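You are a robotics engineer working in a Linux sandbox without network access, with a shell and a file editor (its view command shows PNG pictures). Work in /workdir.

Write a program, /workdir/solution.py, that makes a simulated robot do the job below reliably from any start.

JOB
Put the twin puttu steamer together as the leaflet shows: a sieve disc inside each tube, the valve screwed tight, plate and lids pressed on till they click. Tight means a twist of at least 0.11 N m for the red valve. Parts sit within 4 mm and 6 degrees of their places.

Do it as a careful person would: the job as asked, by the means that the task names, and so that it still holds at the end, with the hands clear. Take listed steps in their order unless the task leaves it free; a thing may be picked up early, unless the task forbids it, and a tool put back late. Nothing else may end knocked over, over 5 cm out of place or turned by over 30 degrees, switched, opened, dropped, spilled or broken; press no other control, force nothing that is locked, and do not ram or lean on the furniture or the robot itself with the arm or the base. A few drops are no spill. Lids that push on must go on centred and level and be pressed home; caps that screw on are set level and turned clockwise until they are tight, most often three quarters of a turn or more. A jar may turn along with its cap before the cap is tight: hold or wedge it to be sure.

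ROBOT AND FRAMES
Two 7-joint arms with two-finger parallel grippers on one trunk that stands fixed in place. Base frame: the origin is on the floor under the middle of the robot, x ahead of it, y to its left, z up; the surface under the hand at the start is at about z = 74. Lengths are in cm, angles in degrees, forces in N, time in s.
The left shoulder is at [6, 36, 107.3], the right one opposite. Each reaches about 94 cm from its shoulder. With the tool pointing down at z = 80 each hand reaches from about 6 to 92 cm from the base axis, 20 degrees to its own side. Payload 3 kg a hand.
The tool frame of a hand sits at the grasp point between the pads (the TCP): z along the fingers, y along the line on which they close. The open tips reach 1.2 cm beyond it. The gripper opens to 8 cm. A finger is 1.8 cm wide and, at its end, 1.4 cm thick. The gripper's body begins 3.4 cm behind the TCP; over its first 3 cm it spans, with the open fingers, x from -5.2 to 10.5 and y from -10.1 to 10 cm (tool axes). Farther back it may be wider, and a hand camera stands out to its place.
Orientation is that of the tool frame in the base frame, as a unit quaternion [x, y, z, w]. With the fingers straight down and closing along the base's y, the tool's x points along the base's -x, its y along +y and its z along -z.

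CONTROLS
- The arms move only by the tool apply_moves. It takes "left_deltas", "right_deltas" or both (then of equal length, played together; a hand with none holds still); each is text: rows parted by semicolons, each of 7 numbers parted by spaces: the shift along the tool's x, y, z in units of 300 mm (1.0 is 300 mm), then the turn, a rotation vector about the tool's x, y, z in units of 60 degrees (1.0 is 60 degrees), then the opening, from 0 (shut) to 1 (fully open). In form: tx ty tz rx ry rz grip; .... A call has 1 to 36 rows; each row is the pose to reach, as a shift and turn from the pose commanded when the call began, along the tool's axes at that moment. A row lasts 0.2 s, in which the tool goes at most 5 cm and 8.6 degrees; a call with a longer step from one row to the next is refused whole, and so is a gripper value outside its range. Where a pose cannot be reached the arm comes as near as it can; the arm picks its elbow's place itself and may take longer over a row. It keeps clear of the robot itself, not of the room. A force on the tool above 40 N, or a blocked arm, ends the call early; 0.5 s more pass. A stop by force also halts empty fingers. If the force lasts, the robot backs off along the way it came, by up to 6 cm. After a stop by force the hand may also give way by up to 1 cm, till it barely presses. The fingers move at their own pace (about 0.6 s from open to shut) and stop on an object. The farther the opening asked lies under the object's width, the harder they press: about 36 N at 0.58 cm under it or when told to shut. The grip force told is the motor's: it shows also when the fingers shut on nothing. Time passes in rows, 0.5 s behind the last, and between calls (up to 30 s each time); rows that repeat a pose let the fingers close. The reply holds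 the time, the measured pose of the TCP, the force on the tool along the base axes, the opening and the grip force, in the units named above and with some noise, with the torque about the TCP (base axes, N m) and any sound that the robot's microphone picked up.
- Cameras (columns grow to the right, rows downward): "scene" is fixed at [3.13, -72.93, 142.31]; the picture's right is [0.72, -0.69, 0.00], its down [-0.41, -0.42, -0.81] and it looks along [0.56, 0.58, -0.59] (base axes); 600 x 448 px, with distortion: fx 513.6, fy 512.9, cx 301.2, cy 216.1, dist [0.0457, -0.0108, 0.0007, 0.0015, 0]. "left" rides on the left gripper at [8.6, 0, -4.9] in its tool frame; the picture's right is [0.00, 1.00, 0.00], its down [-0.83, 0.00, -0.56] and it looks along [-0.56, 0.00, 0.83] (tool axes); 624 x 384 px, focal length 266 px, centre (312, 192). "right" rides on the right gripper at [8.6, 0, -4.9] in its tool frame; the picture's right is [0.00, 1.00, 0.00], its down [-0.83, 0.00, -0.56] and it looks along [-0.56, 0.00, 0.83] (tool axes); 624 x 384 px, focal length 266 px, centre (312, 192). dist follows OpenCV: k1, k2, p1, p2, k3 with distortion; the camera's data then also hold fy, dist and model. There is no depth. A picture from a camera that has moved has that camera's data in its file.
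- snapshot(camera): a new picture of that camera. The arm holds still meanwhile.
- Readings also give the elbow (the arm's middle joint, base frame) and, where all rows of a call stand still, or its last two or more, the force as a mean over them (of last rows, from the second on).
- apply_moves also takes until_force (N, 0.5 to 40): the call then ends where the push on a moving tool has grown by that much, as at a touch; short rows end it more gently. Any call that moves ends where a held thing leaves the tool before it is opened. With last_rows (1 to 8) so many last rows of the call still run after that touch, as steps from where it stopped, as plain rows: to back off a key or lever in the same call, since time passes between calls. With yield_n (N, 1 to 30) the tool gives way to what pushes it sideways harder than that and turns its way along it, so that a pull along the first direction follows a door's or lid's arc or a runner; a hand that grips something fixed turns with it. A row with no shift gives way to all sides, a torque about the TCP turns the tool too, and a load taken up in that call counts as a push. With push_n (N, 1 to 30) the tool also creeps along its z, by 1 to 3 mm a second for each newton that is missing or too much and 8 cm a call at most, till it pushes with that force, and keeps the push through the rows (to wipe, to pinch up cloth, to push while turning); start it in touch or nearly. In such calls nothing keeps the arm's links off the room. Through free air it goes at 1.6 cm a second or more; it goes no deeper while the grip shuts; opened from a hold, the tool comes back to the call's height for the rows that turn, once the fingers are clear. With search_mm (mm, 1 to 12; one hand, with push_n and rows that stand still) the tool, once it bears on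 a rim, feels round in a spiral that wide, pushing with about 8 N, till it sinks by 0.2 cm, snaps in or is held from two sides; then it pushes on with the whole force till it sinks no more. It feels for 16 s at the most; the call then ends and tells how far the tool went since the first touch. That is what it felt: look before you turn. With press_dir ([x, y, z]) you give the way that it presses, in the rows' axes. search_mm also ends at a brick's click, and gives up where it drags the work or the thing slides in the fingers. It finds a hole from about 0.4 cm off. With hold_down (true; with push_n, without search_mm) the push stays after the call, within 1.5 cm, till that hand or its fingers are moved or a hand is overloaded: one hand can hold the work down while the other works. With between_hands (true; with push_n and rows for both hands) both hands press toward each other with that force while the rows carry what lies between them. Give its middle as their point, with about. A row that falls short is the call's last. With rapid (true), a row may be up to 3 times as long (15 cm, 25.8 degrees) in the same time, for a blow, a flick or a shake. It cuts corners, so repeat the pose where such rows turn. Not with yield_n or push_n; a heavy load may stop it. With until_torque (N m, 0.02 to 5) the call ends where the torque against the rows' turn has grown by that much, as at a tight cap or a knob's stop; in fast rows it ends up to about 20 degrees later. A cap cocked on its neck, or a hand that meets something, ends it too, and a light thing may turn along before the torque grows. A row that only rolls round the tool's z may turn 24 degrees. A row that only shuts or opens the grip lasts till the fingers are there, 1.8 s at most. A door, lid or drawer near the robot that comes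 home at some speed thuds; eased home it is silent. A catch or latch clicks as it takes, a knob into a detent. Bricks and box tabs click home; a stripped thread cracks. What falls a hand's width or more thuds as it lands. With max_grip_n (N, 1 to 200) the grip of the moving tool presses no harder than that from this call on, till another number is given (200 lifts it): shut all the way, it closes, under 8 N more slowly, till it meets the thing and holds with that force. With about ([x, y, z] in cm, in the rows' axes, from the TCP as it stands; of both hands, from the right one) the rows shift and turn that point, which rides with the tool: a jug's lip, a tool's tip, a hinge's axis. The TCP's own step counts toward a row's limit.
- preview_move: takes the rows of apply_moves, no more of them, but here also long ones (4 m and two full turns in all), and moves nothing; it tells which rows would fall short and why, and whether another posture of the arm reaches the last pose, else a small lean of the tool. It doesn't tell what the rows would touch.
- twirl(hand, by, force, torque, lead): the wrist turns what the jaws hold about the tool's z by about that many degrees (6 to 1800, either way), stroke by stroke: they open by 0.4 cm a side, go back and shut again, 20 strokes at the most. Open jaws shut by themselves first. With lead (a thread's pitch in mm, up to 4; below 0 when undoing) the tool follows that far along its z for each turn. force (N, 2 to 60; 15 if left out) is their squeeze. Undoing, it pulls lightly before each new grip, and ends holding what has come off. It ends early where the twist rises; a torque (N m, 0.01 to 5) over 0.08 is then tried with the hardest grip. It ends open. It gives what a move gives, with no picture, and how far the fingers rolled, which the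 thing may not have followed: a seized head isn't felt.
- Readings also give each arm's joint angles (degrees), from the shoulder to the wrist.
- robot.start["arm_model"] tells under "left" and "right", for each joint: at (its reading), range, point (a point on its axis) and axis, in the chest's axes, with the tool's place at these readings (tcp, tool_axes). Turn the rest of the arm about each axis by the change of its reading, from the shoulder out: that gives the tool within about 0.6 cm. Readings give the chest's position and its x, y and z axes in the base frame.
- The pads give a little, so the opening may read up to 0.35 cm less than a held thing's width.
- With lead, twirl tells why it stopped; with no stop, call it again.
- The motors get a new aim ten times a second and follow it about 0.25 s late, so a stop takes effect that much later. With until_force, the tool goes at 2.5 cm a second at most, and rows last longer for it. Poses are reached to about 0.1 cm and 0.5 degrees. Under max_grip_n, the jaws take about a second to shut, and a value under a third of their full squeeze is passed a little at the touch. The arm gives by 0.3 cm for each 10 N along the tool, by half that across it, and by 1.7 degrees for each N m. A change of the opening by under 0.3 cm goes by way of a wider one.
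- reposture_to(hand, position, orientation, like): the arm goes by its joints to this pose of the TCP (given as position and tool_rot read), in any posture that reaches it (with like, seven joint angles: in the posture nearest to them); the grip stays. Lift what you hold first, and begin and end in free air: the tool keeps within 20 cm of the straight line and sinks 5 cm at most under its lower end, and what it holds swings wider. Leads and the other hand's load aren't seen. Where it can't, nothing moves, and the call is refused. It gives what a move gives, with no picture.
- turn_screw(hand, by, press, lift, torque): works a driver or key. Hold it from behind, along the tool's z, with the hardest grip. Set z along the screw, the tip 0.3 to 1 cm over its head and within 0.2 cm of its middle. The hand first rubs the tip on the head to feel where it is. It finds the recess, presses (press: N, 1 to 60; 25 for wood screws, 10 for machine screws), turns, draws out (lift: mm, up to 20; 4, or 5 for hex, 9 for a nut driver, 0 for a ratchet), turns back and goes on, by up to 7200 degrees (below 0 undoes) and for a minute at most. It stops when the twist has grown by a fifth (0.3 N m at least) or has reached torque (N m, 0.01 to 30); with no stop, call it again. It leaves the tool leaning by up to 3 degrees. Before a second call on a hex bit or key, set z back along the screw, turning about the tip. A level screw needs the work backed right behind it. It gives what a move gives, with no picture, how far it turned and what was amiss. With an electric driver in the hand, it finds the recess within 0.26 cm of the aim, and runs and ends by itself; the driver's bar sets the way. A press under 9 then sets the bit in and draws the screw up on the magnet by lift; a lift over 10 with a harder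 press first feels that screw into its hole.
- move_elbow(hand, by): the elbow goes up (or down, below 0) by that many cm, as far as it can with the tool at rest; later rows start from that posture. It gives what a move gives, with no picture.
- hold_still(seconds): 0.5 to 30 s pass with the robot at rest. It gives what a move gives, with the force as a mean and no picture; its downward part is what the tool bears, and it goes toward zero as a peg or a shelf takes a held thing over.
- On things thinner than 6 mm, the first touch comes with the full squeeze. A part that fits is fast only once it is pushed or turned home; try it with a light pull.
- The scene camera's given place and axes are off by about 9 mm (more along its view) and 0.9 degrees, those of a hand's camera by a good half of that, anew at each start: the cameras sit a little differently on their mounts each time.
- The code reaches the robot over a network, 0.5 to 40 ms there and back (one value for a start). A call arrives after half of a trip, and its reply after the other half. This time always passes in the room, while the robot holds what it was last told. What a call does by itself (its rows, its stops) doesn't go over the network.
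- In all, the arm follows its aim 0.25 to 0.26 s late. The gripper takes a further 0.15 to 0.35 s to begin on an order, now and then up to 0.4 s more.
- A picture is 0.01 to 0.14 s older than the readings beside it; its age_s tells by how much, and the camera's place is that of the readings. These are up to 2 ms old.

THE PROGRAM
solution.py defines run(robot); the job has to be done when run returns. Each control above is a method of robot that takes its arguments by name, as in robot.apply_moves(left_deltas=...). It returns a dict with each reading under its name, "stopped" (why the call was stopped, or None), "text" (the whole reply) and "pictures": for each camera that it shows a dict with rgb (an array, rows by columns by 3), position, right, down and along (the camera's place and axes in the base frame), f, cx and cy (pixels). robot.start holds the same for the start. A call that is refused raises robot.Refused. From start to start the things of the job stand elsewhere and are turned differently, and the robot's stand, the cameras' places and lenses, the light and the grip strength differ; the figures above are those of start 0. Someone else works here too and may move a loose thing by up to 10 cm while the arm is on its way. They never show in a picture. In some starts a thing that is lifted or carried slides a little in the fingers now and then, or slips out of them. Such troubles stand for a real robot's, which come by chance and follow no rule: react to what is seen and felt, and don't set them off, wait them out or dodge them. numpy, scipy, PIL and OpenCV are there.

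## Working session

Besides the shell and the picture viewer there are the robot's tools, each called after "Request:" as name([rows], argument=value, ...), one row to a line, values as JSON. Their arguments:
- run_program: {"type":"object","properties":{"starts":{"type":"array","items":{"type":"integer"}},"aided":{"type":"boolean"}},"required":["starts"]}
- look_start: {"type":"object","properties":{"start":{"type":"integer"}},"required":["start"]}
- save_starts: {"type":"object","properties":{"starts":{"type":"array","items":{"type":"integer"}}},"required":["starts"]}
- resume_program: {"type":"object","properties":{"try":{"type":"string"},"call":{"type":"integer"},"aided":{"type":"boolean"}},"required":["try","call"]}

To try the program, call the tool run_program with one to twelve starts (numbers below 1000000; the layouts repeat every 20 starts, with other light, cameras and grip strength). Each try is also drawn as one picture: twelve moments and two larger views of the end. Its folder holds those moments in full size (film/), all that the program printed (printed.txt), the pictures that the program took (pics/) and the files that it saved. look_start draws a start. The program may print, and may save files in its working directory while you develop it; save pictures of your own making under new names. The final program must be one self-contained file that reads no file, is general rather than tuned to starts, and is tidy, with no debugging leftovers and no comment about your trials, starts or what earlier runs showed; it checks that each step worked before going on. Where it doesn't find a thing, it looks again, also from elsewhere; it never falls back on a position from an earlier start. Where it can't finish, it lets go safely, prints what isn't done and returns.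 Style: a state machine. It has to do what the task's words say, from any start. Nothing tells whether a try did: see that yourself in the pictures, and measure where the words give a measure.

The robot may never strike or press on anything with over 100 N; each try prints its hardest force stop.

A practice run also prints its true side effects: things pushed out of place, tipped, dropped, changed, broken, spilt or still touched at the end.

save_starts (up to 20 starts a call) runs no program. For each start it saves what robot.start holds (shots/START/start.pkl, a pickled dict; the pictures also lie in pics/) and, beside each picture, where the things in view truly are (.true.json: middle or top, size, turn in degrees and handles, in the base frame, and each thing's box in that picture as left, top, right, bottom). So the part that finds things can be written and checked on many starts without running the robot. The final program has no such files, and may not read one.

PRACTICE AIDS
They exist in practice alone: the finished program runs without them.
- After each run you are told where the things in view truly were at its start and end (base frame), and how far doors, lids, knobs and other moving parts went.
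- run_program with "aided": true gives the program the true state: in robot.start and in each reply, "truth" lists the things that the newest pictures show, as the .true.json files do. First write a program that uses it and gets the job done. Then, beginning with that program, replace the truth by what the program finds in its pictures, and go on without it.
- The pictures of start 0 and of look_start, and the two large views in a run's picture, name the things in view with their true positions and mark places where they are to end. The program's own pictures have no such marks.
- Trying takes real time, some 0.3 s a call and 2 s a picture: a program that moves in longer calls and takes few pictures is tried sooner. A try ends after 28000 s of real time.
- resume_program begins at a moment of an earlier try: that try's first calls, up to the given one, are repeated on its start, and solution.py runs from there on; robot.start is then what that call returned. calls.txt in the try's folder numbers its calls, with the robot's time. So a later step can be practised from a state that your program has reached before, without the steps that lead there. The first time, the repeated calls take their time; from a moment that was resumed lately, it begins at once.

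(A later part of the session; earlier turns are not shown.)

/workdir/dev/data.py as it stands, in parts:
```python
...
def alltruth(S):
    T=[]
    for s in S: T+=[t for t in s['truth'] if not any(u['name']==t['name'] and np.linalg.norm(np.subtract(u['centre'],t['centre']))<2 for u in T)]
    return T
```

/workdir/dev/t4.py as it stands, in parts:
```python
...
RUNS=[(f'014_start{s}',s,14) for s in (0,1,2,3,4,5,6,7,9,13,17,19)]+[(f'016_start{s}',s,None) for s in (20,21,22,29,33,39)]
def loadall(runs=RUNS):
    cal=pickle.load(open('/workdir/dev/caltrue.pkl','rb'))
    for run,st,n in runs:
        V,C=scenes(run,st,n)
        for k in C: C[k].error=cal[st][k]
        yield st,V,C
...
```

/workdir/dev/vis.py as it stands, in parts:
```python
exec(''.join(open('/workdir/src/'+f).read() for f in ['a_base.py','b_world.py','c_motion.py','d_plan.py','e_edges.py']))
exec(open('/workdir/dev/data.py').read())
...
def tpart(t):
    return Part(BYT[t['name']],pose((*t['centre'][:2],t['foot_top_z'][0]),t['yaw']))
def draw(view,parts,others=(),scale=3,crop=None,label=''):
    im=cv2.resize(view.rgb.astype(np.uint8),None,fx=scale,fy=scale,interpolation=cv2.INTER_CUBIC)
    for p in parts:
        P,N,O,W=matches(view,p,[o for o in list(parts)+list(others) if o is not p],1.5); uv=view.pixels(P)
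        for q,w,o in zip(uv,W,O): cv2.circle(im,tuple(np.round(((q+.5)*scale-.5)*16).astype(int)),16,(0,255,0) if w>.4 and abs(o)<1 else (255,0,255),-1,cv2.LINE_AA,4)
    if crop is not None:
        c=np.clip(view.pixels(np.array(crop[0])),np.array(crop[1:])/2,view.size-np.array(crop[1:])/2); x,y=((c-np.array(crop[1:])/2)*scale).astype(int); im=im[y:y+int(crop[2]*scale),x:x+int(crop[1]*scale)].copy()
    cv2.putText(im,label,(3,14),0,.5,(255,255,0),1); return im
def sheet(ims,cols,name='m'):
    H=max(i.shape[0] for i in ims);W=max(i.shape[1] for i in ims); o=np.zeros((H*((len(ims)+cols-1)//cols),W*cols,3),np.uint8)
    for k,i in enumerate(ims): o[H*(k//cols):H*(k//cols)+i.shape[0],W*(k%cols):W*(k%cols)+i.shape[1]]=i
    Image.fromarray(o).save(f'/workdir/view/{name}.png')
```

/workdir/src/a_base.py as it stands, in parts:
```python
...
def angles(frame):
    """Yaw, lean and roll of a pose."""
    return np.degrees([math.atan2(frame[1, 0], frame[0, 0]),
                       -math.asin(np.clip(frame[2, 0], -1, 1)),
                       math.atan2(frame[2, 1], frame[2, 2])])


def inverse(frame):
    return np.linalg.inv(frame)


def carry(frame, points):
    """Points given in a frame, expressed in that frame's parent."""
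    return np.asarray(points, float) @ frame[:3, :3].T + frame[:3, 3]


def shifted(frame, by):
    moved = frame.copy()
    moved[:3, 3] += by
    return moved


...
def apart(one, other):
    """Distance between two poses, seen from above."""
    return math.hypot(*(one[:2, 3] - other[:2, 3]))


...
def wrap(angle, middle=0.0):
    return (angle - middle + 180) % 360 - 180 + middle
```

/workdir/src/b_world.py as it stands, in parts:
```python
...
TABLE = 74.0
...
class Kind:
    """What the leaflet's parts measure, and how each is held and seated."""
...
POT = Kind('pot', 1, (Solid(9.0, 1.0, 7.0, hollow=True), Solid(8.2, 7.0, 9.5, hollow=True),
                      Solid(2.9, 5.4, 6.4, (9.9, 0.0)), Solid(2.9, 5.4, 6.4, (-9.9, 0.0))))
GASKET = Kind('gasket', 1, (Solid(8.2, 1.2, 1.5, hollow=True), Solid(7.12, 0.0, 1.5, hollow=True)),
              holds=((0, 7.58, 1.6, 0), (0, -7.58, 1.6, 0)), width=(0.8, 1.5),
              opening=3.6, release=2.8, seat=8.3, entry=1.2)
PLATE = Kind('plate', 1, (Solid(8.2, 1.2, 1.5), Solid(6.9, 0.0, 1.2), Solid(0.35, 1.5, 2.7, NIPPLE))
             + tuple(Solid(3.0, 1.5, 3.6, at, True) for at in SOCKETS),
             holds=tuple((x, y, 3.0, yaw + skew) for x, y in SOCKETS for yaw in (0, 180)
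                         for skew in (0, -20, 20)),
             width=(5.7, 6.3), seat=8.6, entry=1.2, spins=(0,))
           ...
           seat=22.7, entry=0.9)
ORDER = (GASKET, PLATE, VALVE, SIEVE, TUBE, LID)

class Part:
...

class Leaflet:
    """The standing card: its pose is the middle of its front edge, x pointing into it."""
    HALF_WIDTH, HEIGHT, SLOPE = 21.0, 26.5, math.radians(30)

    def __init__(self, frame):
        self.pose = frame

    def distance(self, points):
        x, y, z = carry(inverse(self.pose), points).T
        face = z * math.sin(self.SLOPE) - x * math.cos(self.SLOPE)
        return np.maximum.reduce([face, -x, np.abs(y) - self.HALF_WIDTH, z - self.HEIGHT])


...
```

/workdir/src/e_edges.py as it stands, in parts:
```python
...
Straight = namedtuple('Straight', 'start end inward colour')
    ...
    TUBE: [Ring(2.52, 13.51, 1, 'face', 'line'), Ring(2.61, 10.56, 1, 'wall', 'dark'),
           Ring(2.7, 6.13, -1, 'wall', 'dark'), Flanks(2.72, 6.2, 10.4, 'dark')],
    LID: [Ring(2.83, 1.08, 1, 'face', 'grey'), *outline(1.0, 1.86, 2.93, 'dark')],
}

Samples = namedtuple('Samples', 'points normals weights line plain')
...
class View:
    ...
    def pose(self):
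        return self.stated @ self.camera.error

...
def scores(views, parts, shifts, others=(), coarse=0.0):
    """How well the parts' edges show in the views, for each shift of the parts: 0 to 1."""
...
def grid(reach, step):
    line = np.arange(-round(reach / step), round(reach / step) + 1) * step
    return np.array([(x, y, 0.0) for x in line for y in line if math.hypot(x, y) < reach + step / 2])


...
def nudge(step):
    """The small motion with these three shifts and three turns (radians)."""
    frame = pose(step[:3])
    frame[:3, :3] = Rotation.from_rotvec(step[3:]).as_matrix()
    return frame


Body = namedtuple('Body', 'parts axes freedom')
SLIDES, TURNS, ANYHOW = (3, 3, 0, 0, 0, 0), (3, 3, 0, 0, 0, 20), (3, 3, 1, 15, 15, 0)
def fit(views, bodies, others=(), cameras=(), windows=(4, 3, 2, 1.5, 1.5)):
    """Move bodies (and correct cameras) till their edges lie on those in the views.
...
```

View /workdir/view/m.png

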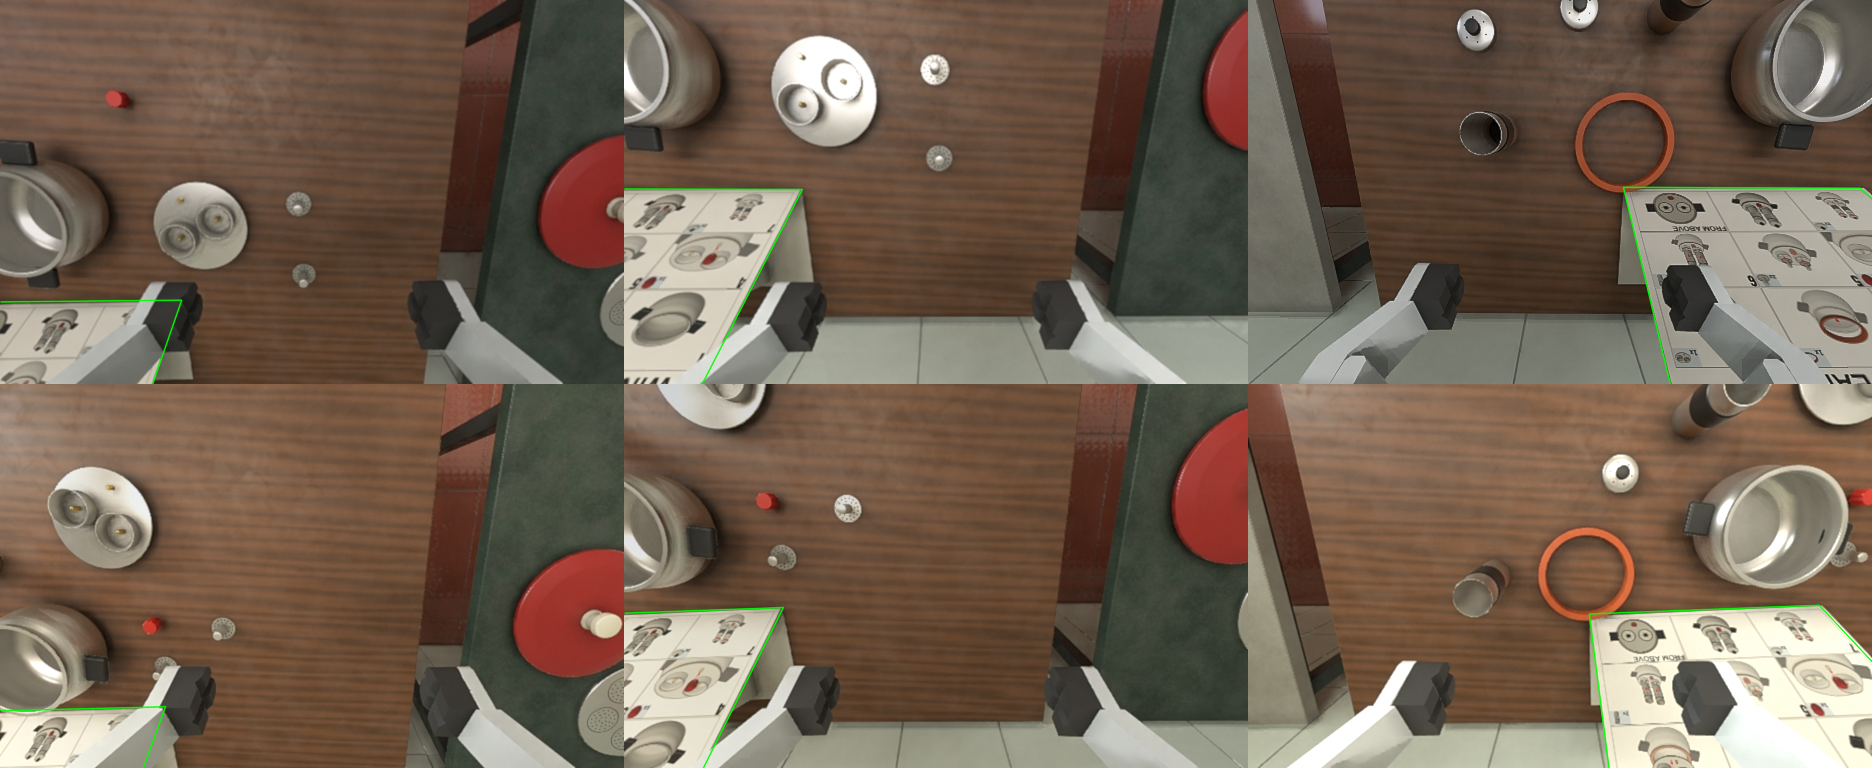

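```bash
cd /workdir && python3 - <<'E'
s=open('src/b_world.py').read()
s=s.replace('''ORDER = (GASKET''','''LEAFLET = Kind('leaflet', 1, ())
ORDER = (GASKET''')
s=s.replace('''class Leaflet:
    """The standing card: its pose is the middle of its front edge, x pointing into it."""
    HALF_WIDTH, HEIGHT, SLOPE = 21.0, 26.5, math.radians(30)

    def __init__(self, frame):
        self.pose = frame
''','''class Leaflet(Part):
    """The standing card: its pose is the middle of its front edge, x pointing into it."""
    HALF_WIDTH, HEIGHT, SLOPE = 21.0, 26.5, math.radians(30)

    def __init__(self, frame):
        super().__init__(LEAFLET, frame)
''')
open('src/b_world.py','w').write(s)
s=open('src/e_edges.py').read()
s=s.replace("""'dark')],
}""","""'dark')],
    LEAFLET: [Straight((0, -20, 0), (0, 20, 0), (1, 0, 1.7), 'grey'),
              *(Straight((0, y, 0), (9.2, y, 16), (0, -y, 0), 'grey') for y in (-21, 21))],
}""")
open('src/e_edges.py','w').write(s)
E
cat > src/e_find.py <<'E'
# ------------------------------------------------------------------ finding things

Sighting = namedtuple('Sighting', 'score part')


def area(x_range, y_range, step):
    return np.array([(x, y, 0.0) for x in np.arange(*x_range, step) for y in np.arange(*y_range, step)])


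def score(views, parts, others=()):
    return scores(views, parts, np.zeros((1, 3)), others)[0]


def scan(views, part, spots, others, coarse):
    """The part's score with its origin over each of these spots."""
    found = np.zeros(len(spots))
    _, cells = np.unique(np.floor(spots[:, :2] / 12) @ (1, 1000), return_inverse=True)
    for cell in range(cells.max() + 1):
        middle = spots[cells == cell].mean(axis=0)
        trial = Part(part.kind, shifted(part.pose, (middle - part.pose[:3, 3]) * (1, 1, 0)))
        found[cells == cell] = scores(views, [trial], spots[cells == cell] - middle, others, coarse)
    return found


def peaks(spots, values, count, spacing):
    """The best spots that lie some way apart."""
    values, best = values.copy(), []
    while len(best) < count and values.max() > 0:
        best.append(spots[values.argmax()])
        values[np.linalg.norm(spots - best[-1], axis=1) < spacing] = 0
    return best


def moves(parts, freedom):
    """These parts as one body, free to move about the base's axes through the first of them."""
    return Body(parts, pose(parts[0].pose[:3, 3]), freedom)


def turn_to_match(views, parts, turns, others=(), coarse=0.6):
    """Turn the parts together about the first one's axis by the best of these angles."""
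    axes = pose(parts[0].pose[:3, 3])
    motions = [axes @ pose(yaw=turn) @ inverse(axes) for turn in turns]
    motion = max(motions, key=lambda motion: scores(
        views, [Part(part.kind, motion @ part.pose) for part in parts], np.zeros((1, 3)), others, coarse)[0])
    for part in parts:
        part.pose = motion @ part.pose


def slide_to_match(views, parts, reach, step, others=()):
    shifts = grid(reach, step)
    shift = shifts[scores(views, parts, shifts, others, 2 * step).argmax()]
    for part in parts:
        part.pose = shifted(part.pose, shift)


def sightings(views, kind, frame, spots, count, others=(), coarse=1.2):
    """The likeliest places among the spots for a thing of this kind that rests in this way, the best first."""
    found = []
    for spot in peaks(spots, scan(views, Part(kind, frame), spots, others, coarse), count, 2.5):
        part = Part(kind, shifted(frame, (spot - frame[:3, 3]) * (1, 1, 0)))
        if kind in (POT, PLATE):
            fit(views, [moves([part], SLIDES)], others, windows=(5, 3))
            turn_to_match(views, [part], np.arange(0, 180 if kind is POT else 360, 6), others)
        else:
            slide_to_match(views, [part], 0.6, 0.15, others)
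        fit(views, [moves([part], TURNS if kind in (POT, PLATE) else SLIDES)], others, windows=(3, 2, 1.5))
        found.append(Sighting(score(views, [part], others), part))
    return sorted(found, key=lambda sighting: -sighting.score)
E
sed -i "s/'d_plan.py','e_edges.py'\]/'d_plan.py','e_edges.py','e_find.py']/" dev/vis.py
cat > dev/t7.py <<'E'
__name__='x'; exec(open('/workdir/dev/t4.py').read())
for st,V,C in loadall(RUNS[:12:int(sys.argv[1])]):
    T=[tpart(t) for t in alltruth([v.s for v in V]) if t['name'] in BYT]; spots=area((24,96),(-66,64),.7)
    for kind in (POT,)+ORDER:
        t0=time.time(); S=sightings(V[:6],kind,pose((0,0,TABLE)),spots,kind.count+3)
        out=[]
        for s in S:
            t=min(T,key=lambda t:apart(t.pose,s.part.pose)); d=apart(t.pose,s.part.pose)
            out.append('%.2f '%s.score+(('OK %.2f'%d+(' y%.0f'%wrap(angles(t.pose)[0]-angles(s.part.pose)[0]) if kind in(POT,PLATE) else '')) if t.kind is kind and d<1 else '(%s %.0f)'%(t.kind.name,d)))
        print(st,kind.name,'%.1fs'%(time.time()-t0),' | '.join(out),flush=True)
E
time python3 dev/t7.py 3
```

```text
0 pot 6.0s 0.70 OK 0.04 y0 | 0.20 (pot 2) | 0.20 (pot 21) | 0.17 (pot 2)
0 gasket 3.3s 0.84 OK 0.03 | 0.29 (gasket 1) | 0.26 (gasket 1) | 0.24 (gasket 1)
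0 plate 9.1s 0.72 OK 0.02 y-0 | 0.15 (gasket 16) | 0.13 (gasket 2) | 0.11 (pot 0)
0 valve 1.6s 0.76 OK 0.08 | 0.28 (gasket 8) | 0.24 (gasket 7) | 0.21 (gasket 7)
0 sieve 1.4s 0.69 OK 0.07 | 0.65 OK 0.01 | 0.37 (lid 0) | 0.33 (lid 1) | 0.27 (gasket 11)
0 tube 1.8s 0.74 OK 0.04 | 0.71 OK 0.02 | 0.27 (sieve 32) | 0.25 (sieve 38) | 0.06 (tube 29)
0 lid 1.4s 0.92 OK 0.06 | 0.91 OK 0.06 | 0.30 (gasket 11) | 0.27 (sieve 1) | 0.26 (sieve 1)
3 pot 4.3s 0.72 OK 0.02 y0 | 0.19 (sieve 25) | 0.18 (lid 35) | 0.16 (lid 39)
3 gasket 2.3s 0.79 OK 0.04 | 0.33 (gasket 1) | 0.27 (gasket 1) | 0.17 (plate 2)
3 plate 8.3s 0.78 OK 0.00 y-0 | 0.17 (plate 3) | 0.17 (gasket 16) | 0.16 (pot 0)
3 valve 1.1s 0.74 OK 0.03 | 0.26 (gasket 7) | 0.25 (gasket 7) | 0.25 (tube 7)
3 sieve 1.7s 0.75 OK 0.01 | 0.72 OK 0.03 | 0.32 (lid 1) | 0.31 (lid 0) | 0.24 (lid 2)
3 tube 2.3s 0.73 OK 0.03 | 0.67 OK 0.05 | 0.21 (pot 24) | 0.20 (sieve 25) | 0.15 (pot 11)
3 lid 1.6s 0.92 OK 0.05 | 0.90 OK 0.03 | 0.26 (sieve 0) | 0.26 (sieve 1) | 0.20 (lid 34)
6 pot 3.8s 0.63 OK 0.04 y180 | 0.23 (lid 9) | 0.19 (gasket 19) | 0.19 (pot 2)
6 gasket 2.0s 0.84 OK 0.04 | 0.29 (gasket 1) | 0.28 (gasket 1) | 0.25 (gasket 1)
6 plate 7.1s 0.76 OK 0.04 y0 | 0.19 (gasket 1) | 0.17 (gasket 16) | 0.16 (gasket 2)
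6 valve 1.0s 0.74 OK 0.05 | 0.30 (gasket 7) | 0.26 (gasket 7) | 0.23 (gasket 7)
6 sieve 1.2s 0.70 OK 0.08 | 0.69 OK 0.06 | 0.35 (lid 1) | 0.33 (lid 1) | 0.28 (lid 1)
6 tube 1.6s 0.76 OK 0.02 | 0.64 OK 0.04 | 0.16 (pot 12) | 0.12 (sieve 19) | 0.03 (tube 19)
6 lid 1.3s 0.91 OK 0.05 | 0.87 OK 0.03 | 0.28 (pot 19) | 0.28 (gasket 11) | 0.27 (plate 6)
13 pot 4.7s 0.69 OK 0.06 y-180 | 0.21 (pot 1) | 0.18 (sieve 21) | 0.09 (plate 1)
13 gasket 2.6s 0.87 OK 0.05 | 0.27 (gasket 1) | 0.16 (plate 2) | 0.14 (plate 1)
13 plate 6.4s 0.81 OK 0.05 y-0 | 0.18 (sieve 19) | 0.17 (plate 2) | 0.16 (gasket 2)
13 valve 1.0s 0.57 OK 0.02 | 0.24 (gasket 8) | 0.24 (gasket 8) | 0.23 (gasket 7)
13 sieve 1.2s 0.77 OK 0.04 | 0.72 OK 0.01 | 0.31 (lid 1) | 0.31 (lid 1) | 0.31 (lid 1)
13 tube 1.5s 0.83 OK 0.05 | 0.77 OK 0.04 | 0.29 (plate 38) | 0.12 (plate 50) | 0.11 (sieve 27)
13 lid 1.2s 0.91 OK 0.02 | 0.91 OK 0.05 | 0.30 (sieve 0) | 0.26 (sieve 1) | 0.23 (plate 5)
real	1m24.294s
user	1m23.483s
sys	0m0.945s
```

```bash
cd /workdir && cat > dev/t8.py <<'E'
__name__='x'; exec(open('/workdir/dev/t4.py').read())
rng=np.random.default_rng(0); extra=float(sys.argv[2])
for st,V,C in loadall(RUNS[:12][int(sys.argv[1])::2]):
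    T=[tpart(t) for t in alltruth([v.s for v in V]) if t['name'] in BYT]; true={k:c.error for k,c in C.items()}; t0=time.time()
    for k,c in C.items(): c.error=nudge(extra*rng.normal(size=6)*[.4,.4,.8,.007,.007,.007])
    spots=area((30,84),(-30,30),.8)
    S=[s for v in V[4:6] for s in sightings([v],POT,pose((0,0,TABLE)),spots,2,coarse=2.0)]; S.sort(key=lambda s:-s.score); pot=S[0].part
    tp=[t for t in T if t.kind is POT][0]; e0=apart(tp.pose,pot.pose)
    cams=list(C.values())
    fit(V,[moves([pot],SLIDES)],(),cams,(20,15,11,8,6,4,3))
    turn_to_match(V[4:8],[pot],np.arange(0,180,4))
    fit(V,[moves([pot],TURNS)],(),cams,(3,2,1.5))
    def err():
        o=[]
        for k,c in C.items():
            p=carry(inverse(c.mount@true[k]),(0,0,2.5)); o.append(np.round(carry(c.mount@c.error,p)-(0,0,2.5),2))
        return o
    e1=err(); per=min(score([v],[pot]) for v in V[6:])
    P=[t for t in T if t.kind is not POT]+[pot]
    fit(V,[moves([p],TURNS if p.kind in(POT,PLATE) else SLIDES) for p in P],(),cams,(3,2,1.5,1.5))
    print(st,'%.0fs'%(time.time()-t0),np.round([s.score for s in S],2),'e0 %.1f -> %.2f min %.2f'%(e0,apart(tp.pose,pot.pose),per),*e1,'|',*err(),flush=True)
E
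(python3 dev/t8.py 0 0 > /tmp/a.txt & python3 dev/t8.py 1 1 > /tmp/b.txt; wait; cat /tmp/a.txt /tmp/b.txt)
```

```text
0 5s [0.75 0.69 0.38 0.35] e0 0.4 -> 0.04 min 0.72 [-0.02  0.03  0.04] [-0.01 -0.01  0.04] | [-0.   -0.01  0.02] [-0.01  0.01  0.02]
2 5s [0.77 0.74 0.37 0.35] e0 0.5 -> 0.05 min 0.74 [-0.    0.01  0.05] [-0.01 -0.    0.04] | [-0.01 -0.02  0.02] [ 0.01 -0.    0.03]
4 4s [0.75 0.67 0.35 0.21] e0 1.1 -> 0.03 min 0.70 [-0.01  0.01 -0.01] [ 0.01 -0.02 -0.02] | [ 0.   -0.01 -0.02] [ 0.01 -0.02 -0.01]
6 4s [0.56 0.39 0.27 0.22] e0 0.9 -> 0.08 min 0.62 [ 0.    0.   -0.04] [0.03 0.03 0.  ] | [ 0.   -0.   -0.01] [0.02 0.01 0.  ]
9 3s [0.71 0.58 0.2  0.19] e0 0.1 -> 0.05 min 0.70 [ 0.02 -0.01  0.03] [0.03 0.01 0.02] | [ 0.01 -0.03 -0.01] [0.06 0.01 0.03]
17 3s [0.66 0.52 0.39 0.21] e0 0.5 -> 0.06 min 0.71 [-0.04 -0.02 -0.  ] [ 0.01 -0.02  0.01] | [-0.04 -0.02 -0.01] [-0.   -0.03  0.03]
1 5s [0.52 0.49 0.32 0.24] e0 0.6 -> 0.05 min 0.69 [ 0.06 -0.    0.01] [0.04 0.01 0.03] | [ 0.03 -0.01  0.  ] [0.02 0.01 0.  ]
3 6s [0.67 0.48 0.37 0.28] e0 1.0 -> 0.06 min 0.70 [ 0.06 -0.04  0.  ] [ 0.02  0.02 -0.01] | [ 0.04 -0.04  0.01] [ 0.04  0.01 -0.01]
5 4s [0.77 0.64 0.3  0.24] e0 1.4 -> 0.05 min 0.72 [-0.01  0.   -0.01] [-0.03 -0.01  0.01] | [-0.02 -0.    0.02] [-0.02 -0.02  0.01]
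7 4s [0.75 0.61 0.33 0.29] e0 0.7 -> 0.05 min 0.75 [ 0.05 -0.01  0.  ] [0.03 0.02 0.02] | [ 0.01 -0.01  0.  ] [0.03 0.02 0.01]
13 4s [0.73 0.46 0.31 0.3 ] e0 2.0 -> 0.06 min 0.67 [-0.   -0.03  0.01] [ 0.01 -0.01 -0.01] | [ 0.01 -0.04 -0.01] [ 0.02 -0.01 -0.01]
19 3s [0.6  0.49 0.4  0.17] e0 1.8 -> 0.04 min 0.74 [-0.05  0.03 -0.01] [-0.01 -0.04  0.02] | [-0.04  0.01 -0.03] [-0.02 -0.02 -0.01]
```

```bash
cd /workdir && cat > dev/t9.py <<'E'
__name__='x'; exec(open('/workdir/dev/t4.py').read())
st,V,C=next(loadall([r for r in RUNS if r[1]==int(sys.argv[1])]))
ims=[]; seen=set()
for v in V:
    e=v.s['e']; k=e['plan'] and e['plan'][0]
    if v.s['state']=='seat' and k not in seen:
        seen.add(k); ims.append(draw(v,v.parts,scale=1,label=f'{k} {v.s["state"]}'))
for v in V:
    if v.s['state'] in('tighten','wedge_pot') and len(ims)<9: ims.append(draw(v,v.parts,scale=1,label=v.s["state"]))
sheet(ims,3)
E
python3 dev/t9.py 22
```

```text
(no output)
```

View /workdir/view/m.png

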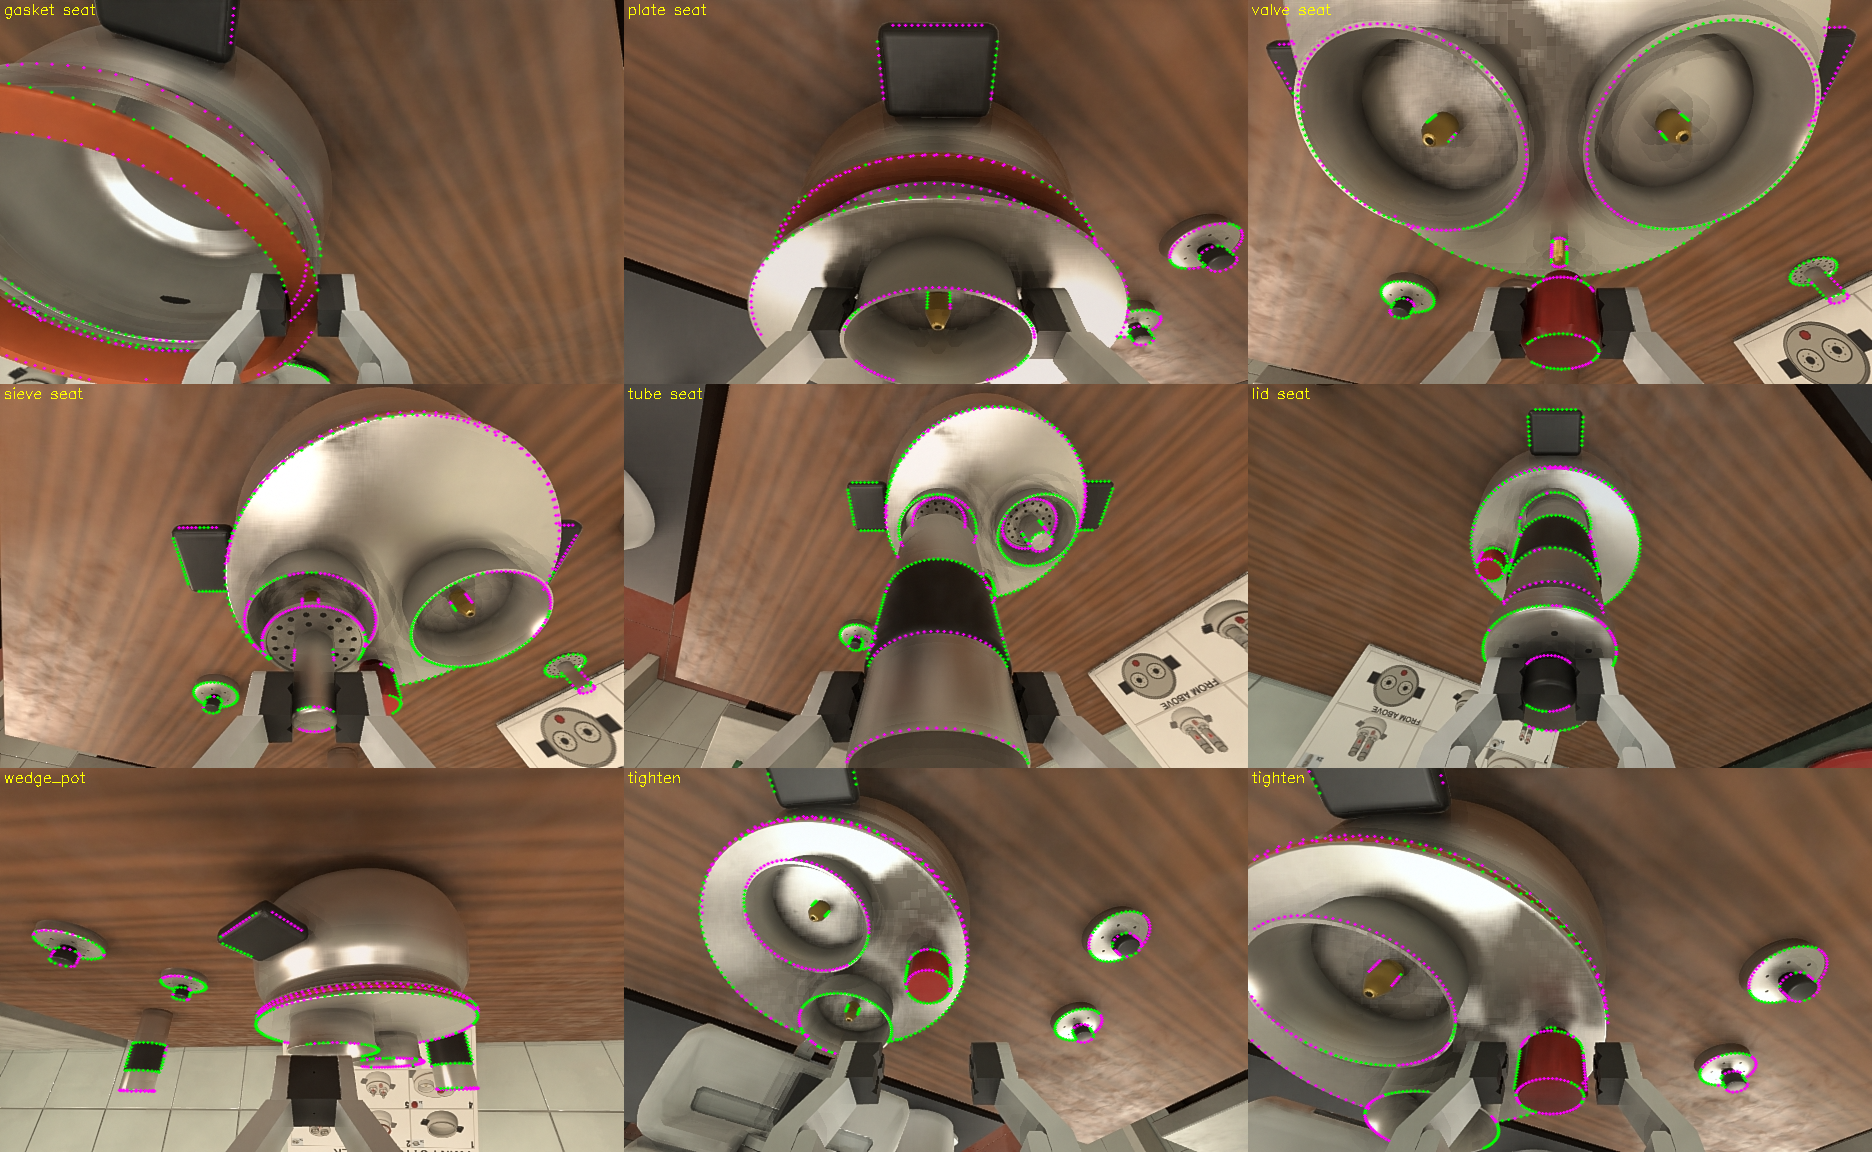

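```bash
cd /workdir && cat dev/e11.py; cat dev/tplan.py; cat runs/016_start29/out.txt | head -80
```

```text
import json
CAM = np.array([8.6, 0, -4.9]); ALONG = np.array([-0.5619, 0, 0.8272])
def both(b, goals):
    ds = {}
    n = 1
    for a, (p, R) in goals.items():
        d = a.R.T @ (p - a.p); rv = Rot.from_matrix(a.R.T @ R).as_rotvec(degrees=True)
        ds[a] = (d, rv); n = max(n, int(np.ceil(max(np.linalg.norm(d) / 4.5, np.linalg.norm(rv) / 8))))
    kw = {}
    for a, (d, rv) in ds.items():
        rows = [list(d * k / n / 30) + list(rv * k / n / 60) + [1] for k in list(range(1, n + 1)) + [n]]
        kw[a.name + '_deltas'] = '; '.join(' '.join('%.5f' % v for v in r) for r in rows)
    b.last = b.robot.apply_moves(**kw)
def run(robot):
    b = Bot(robot); b.verbose = False; L, R = b.L, b.Rr
    log = []
    def shot(a, tag):
        pic = a.snap(); log.append(dict(tag=tag, cam=a.name, pic=pic, truth=b.last.get('truth'), p=a.p, R=a.R, q=a.q, w=a.w, elbow=b.last[a.name + '_elbow']))
        print(tag, a.name, a.p, a.q, 'W%.0f' % (time.time() % 10000), b.last['time'])
    for x, y in ((44, 40), (66, 38), (54, 18)):
        Rs = rotv([0, 20, 0]) @ down(0)
        both(b, {a: (np.array([x, s * y, 120]) - Rs @ CAM, Rs) for a, s in ((L, 1), (R, -1))})
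        shot(L, 'survey'); shot(R, 'survey')
    pot = np.array([t for t in robot.start['truth'] if t['name'] == 'puttu pot'][0]['centre']); pot[2] = 83.5
    park = lambda a: (np.array([42, 42 if a is L else -42, 108.]), down(0))
    for a, o, s in ((L, R, 1), (R, L, -1)):
        az = np.degrees(np.arctan2(pot[1] - 36 * s, pot[0] - 6))
        for i, (dy, lean, dist) in enumerate(((70 * s, 0, 25), (0, 28, 22), (-80 * s, 0, 25), (-20 * s, 0, 36))):
            Rv = rotv([0, 0, az + dy]) @ rotv([0, lean, 0]) @ down(0)
            g = {a: (pot - Rv @ (ALONG * dist + CAM), Rv)}
            if i == 0: both(b, {o: park(o)})
            both(b, g); shot(a, 'calib')
    if robot.start['left_position'][0] == 58.45:
        both(b, {R: (np.array([52, -22, 108.]), rotv([0, 0, 90]) @ rotv([0, -56, 0]) @ down(0)), L: (np.array([52, 12, 98.]), down(0))}); shot(R, 'hand')
        both(b, {L: (np.array([52, 12, 98.]), down(-90))}); shot(R, 'hand')
        both(b, {L: (np.array([52, 12, 98.]), down(80))}); shot(R, 'hand')
    pickle.dump(log, open('log.pkl', 'wb'))
import sys,pickle,glob,json,time
exec(''.join(open('/workdir/src/'+f).read() for f in ['a_base.py','b_world.py','c_motion.py','d_plan.py','e_truth.py','f_job.py']))
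class Rb: pass
for s in map(int,sys.argv[1:]):
    r=Rb(); r.start=pickle.load(open(f'/workdir/shots/{s}/start.pkl','rb'))
    views=[]
    for f in glob.glob(f'/workdir/shots/{s}/pics/*.true.json'):
        x=json.load(open(f)); views.append(x if isinstance(x,list) else x.get('things',x))
    for f in glob.glob(f'/workdir/runs/014_start{s}/log.pkl'): views+=[l['truth'] for l in pickle.load(open(f,'rb'))]
    if not any(t['name']=='leaflet' for v in views for t in v): views.append([dict(name='leaflet',centre=[99,-5,87],yaw=-90)])
    j=Job(r); j.eyes.survey(views); o=[]; t0=time.time()
    for k in range(16):
        try: st=j.choose().__name__
        except Mishap as m: o.append('FAIL %s'%m); break
        p=j.plan
        if st=='inspect': break
        if st=='wedge_pot':
            f=j.world.pot.pose@p.wedge; j.tight=True; o.append('H:%s lean%.0f tw%.0f bend%.0f roll%.0f sw%.0f c%.1f'%(p.holder.name[0]+' skew%.0f'%(wrap(2*angles(p.wedge@DOWN)[0])/2),angles(f@DOWN)[1],p.holder.posture(f).twist,*p.holder.posture(f)[3:],p.cost)); continue
        a=j.pick_pose(); b=j.target()@p.grasp
        (p.spot is not None or p.part.kind is PLATE) and o.append('%s%s:%s %.0f %.0f>%.0f c%.1f'%('ASIDE ' if p.spot is not None else '',p.part.kind.name[0],p.arm.name[0],angles(a@DOWN)[1],p.arm.posture(a).twist,p.arm.posture(b).twist,p.cost))
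        if p.spot is None: p.part.pose=j.world.seat(p.part.kind,p.slot); p.part.slot=p.slot
        else: p.part.pose=p.spot
    print(s,'%.1fs'%(time.time()-t0),' | '.join(o))
[25 35s] bring: the gasket left the fingers
[26 36s] stopped stopped in row 1 (right hand): the held thing left the tool; the commanded pose is now the measured one
[56 76s] SLID gasket [0.02 0.03 0.15] tilt 1
[61 85s] seat gasket touched False short 0.89 []
[64 89s]   seated gasket [-0.1  0.1  0. ] tilt 0
[72 106s] MOVED plate 8.814193099768124
[72 106s] grasp: the plate is not between the fingers
[110 165s] seat plate touched True short 0.44 []
[111 171s]   press 22.0 [] short 0.06
[113 176s] heard snap
[114 176s]   seated plate [ 0.  -0.   0.1] tilt 0
[134 202s] seat valve touched True short 0.95 []
[137 206s]   seated valve [-0.  -0.1  0.2] tilt 0
[151 232s] stopped stopped in row 9 (right hand): the held thing left the tool; the commanded pose is now the measured one
[151 232s] set_down: the tube left the fingers
[204 318s]   stroke 0 turned 240 z 86.39 w 2.40 False [-0.02, -0.03, -0.02] [0.6, 0.0, 0.0]
[212 333s]   stroke 1 turned 240 z 86.24 w 2.52 False [0.03, 0.04, 0.0] [-0.3, -0.1, -0.8]
[219 348s]   stroke 2 turned 240 z 86.20 w 2.53 False [-0.02, 0.04, 0.0] [-0.7, 0.0, 0.2]
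[227 363s]   stroke 3 turned 240 z 86.08 w 2.39 False [0.0, 0.03, -0.01] [-0.6, 0.1, -0.2]
[234 375s]   rose at 109 [0.03, -0.16, -0.05] 2.48
[235 380s]   stroke 4 turned 132 z 86.17 w 2.40 True [0.0, -0.01, -0.05] [-0.5, -0.8, 0.0]
[261 425s] seat sieve touched True short 0.95 []
[264 429s]   seated sieve [-0.05 -0.03  0.1 ] tilt 0
[282 457s] seat sieve touched True short 0.14 []
[285 460s]   seated sieve [0.15 0.03 0.1 ] tilt 0
[307 499s] seat tube touched True short 0.10 []
[310 503s]   seated tube [-0.05 -0.03  0.1 ] tilt 0
[330 538s] seat tube touched True short 0.18 []
[333 542s]   seated tube [0.05 0.03 0.1 ] tilt 0
[353 574s] heard snap
[353 574s] seat lid touched True short 0.12 ['snap']
[356 578s]   seated lid [-0.05 -0.03  0.2 ] tilt 0
[377 612s] heard snap
[377 612s] seat lid touched True short 0.22 ['snap']
[380 616s]   seated lid [0.05 0.03 0.2 ] tilt 0
[386 628s] END wall 865
```

```bash
cd /workdir && python3 - <<'E'
import pickle,glob,collections,re
c=collections.Counter(); st=collections.Counter()
for f in glob.glob('runs/*/log.pkl'):
    try: L=pickle.load(open(f,'rb'))
    except Exception: continue
    for e in L:
        if isinstance(e,dict) and 'r' in e:
            if e['r'].get('heard'): c[(str(e['r']['heard']),e.get('state'))]+=1
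            if e['r'].get('stopped'): st[re.sub(r'[-\d.]+','#',e['r']['stopped'])[:170]]+=1
print(c); [print(v,k) for k,v in st.most_common()]
E
grep -rhoi "heard[^|]\{0,60\}" runs/*/printed.txt 2>/dev/null | sort | uniq -c | sort -rn | head; ls runs; ls runs/016_start29; tail -5 runs/016_start29/calls.txt | cut -c1-200
```

```text
Counter({('snap', 'seat'): 14, ('pop', 'tighten'): 1, ('snap', 'tighten'): 1, ('snap', 'release'): 1})
92 stopped in row # (right hand): the torque grew by the amount asked; the commanded pose is now the measured one
30 stopped in row # (left hand): the force on the tool changed by as much as was asked; the commanded pose now lies on the row's line, as far along as the tool got
23 stopped in row # (right hand): the force on the tool changed by as much as was asked; the commanded pose now lies on the row's line, as far along as the tool got
3 stopped in row # (right hand): the held thing left the tool; the commanded pose is now the measured one
2 stopped in row # (left hand): the torque grew by the amount asked; the commanded pose is now the measured one
1 stopped in row # (right hand): the force on the tool passed its limit at # N (the readings are from after the stop); the commanded pose is now the measured one
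      2 heard: snap'] {'heard': 'snap'}
      2 heard: pop'] {'heard': 'pop'}
      1 heard: snap', 'fingers rolled: 360.0', 'strokes: 3'] {'heard': 's
      1 heard: pop'] {'the left tool went since the first touch': [0.08, 
      1 heard': 'pop'}
002_start0
003_start0
004_start0
005_start0
006_start0
007_start0
008_start0
009_start0
010_start0
011_start0
012_start0
013_start0
014_start0
014_start1
014_start13
014_start17
014_start19
014_start2
014_start3
014_start4
014_start5
014_start6
014_start7
014_start9
015_start0
016_start20
016_start21
016_start22
016_start23
016_start25
016_start27
016_start29
016_start33
016_start37
016_start39
calls.txt
film
film.png
log.pkl
out.txt
pics
printed.txt
solution.py
382 618.1 s snapshot
383 621.7 s apply_moves
384 624.9 s apply_moves
385 624.9 s snapshot
386 628.0 s apply_moves
```

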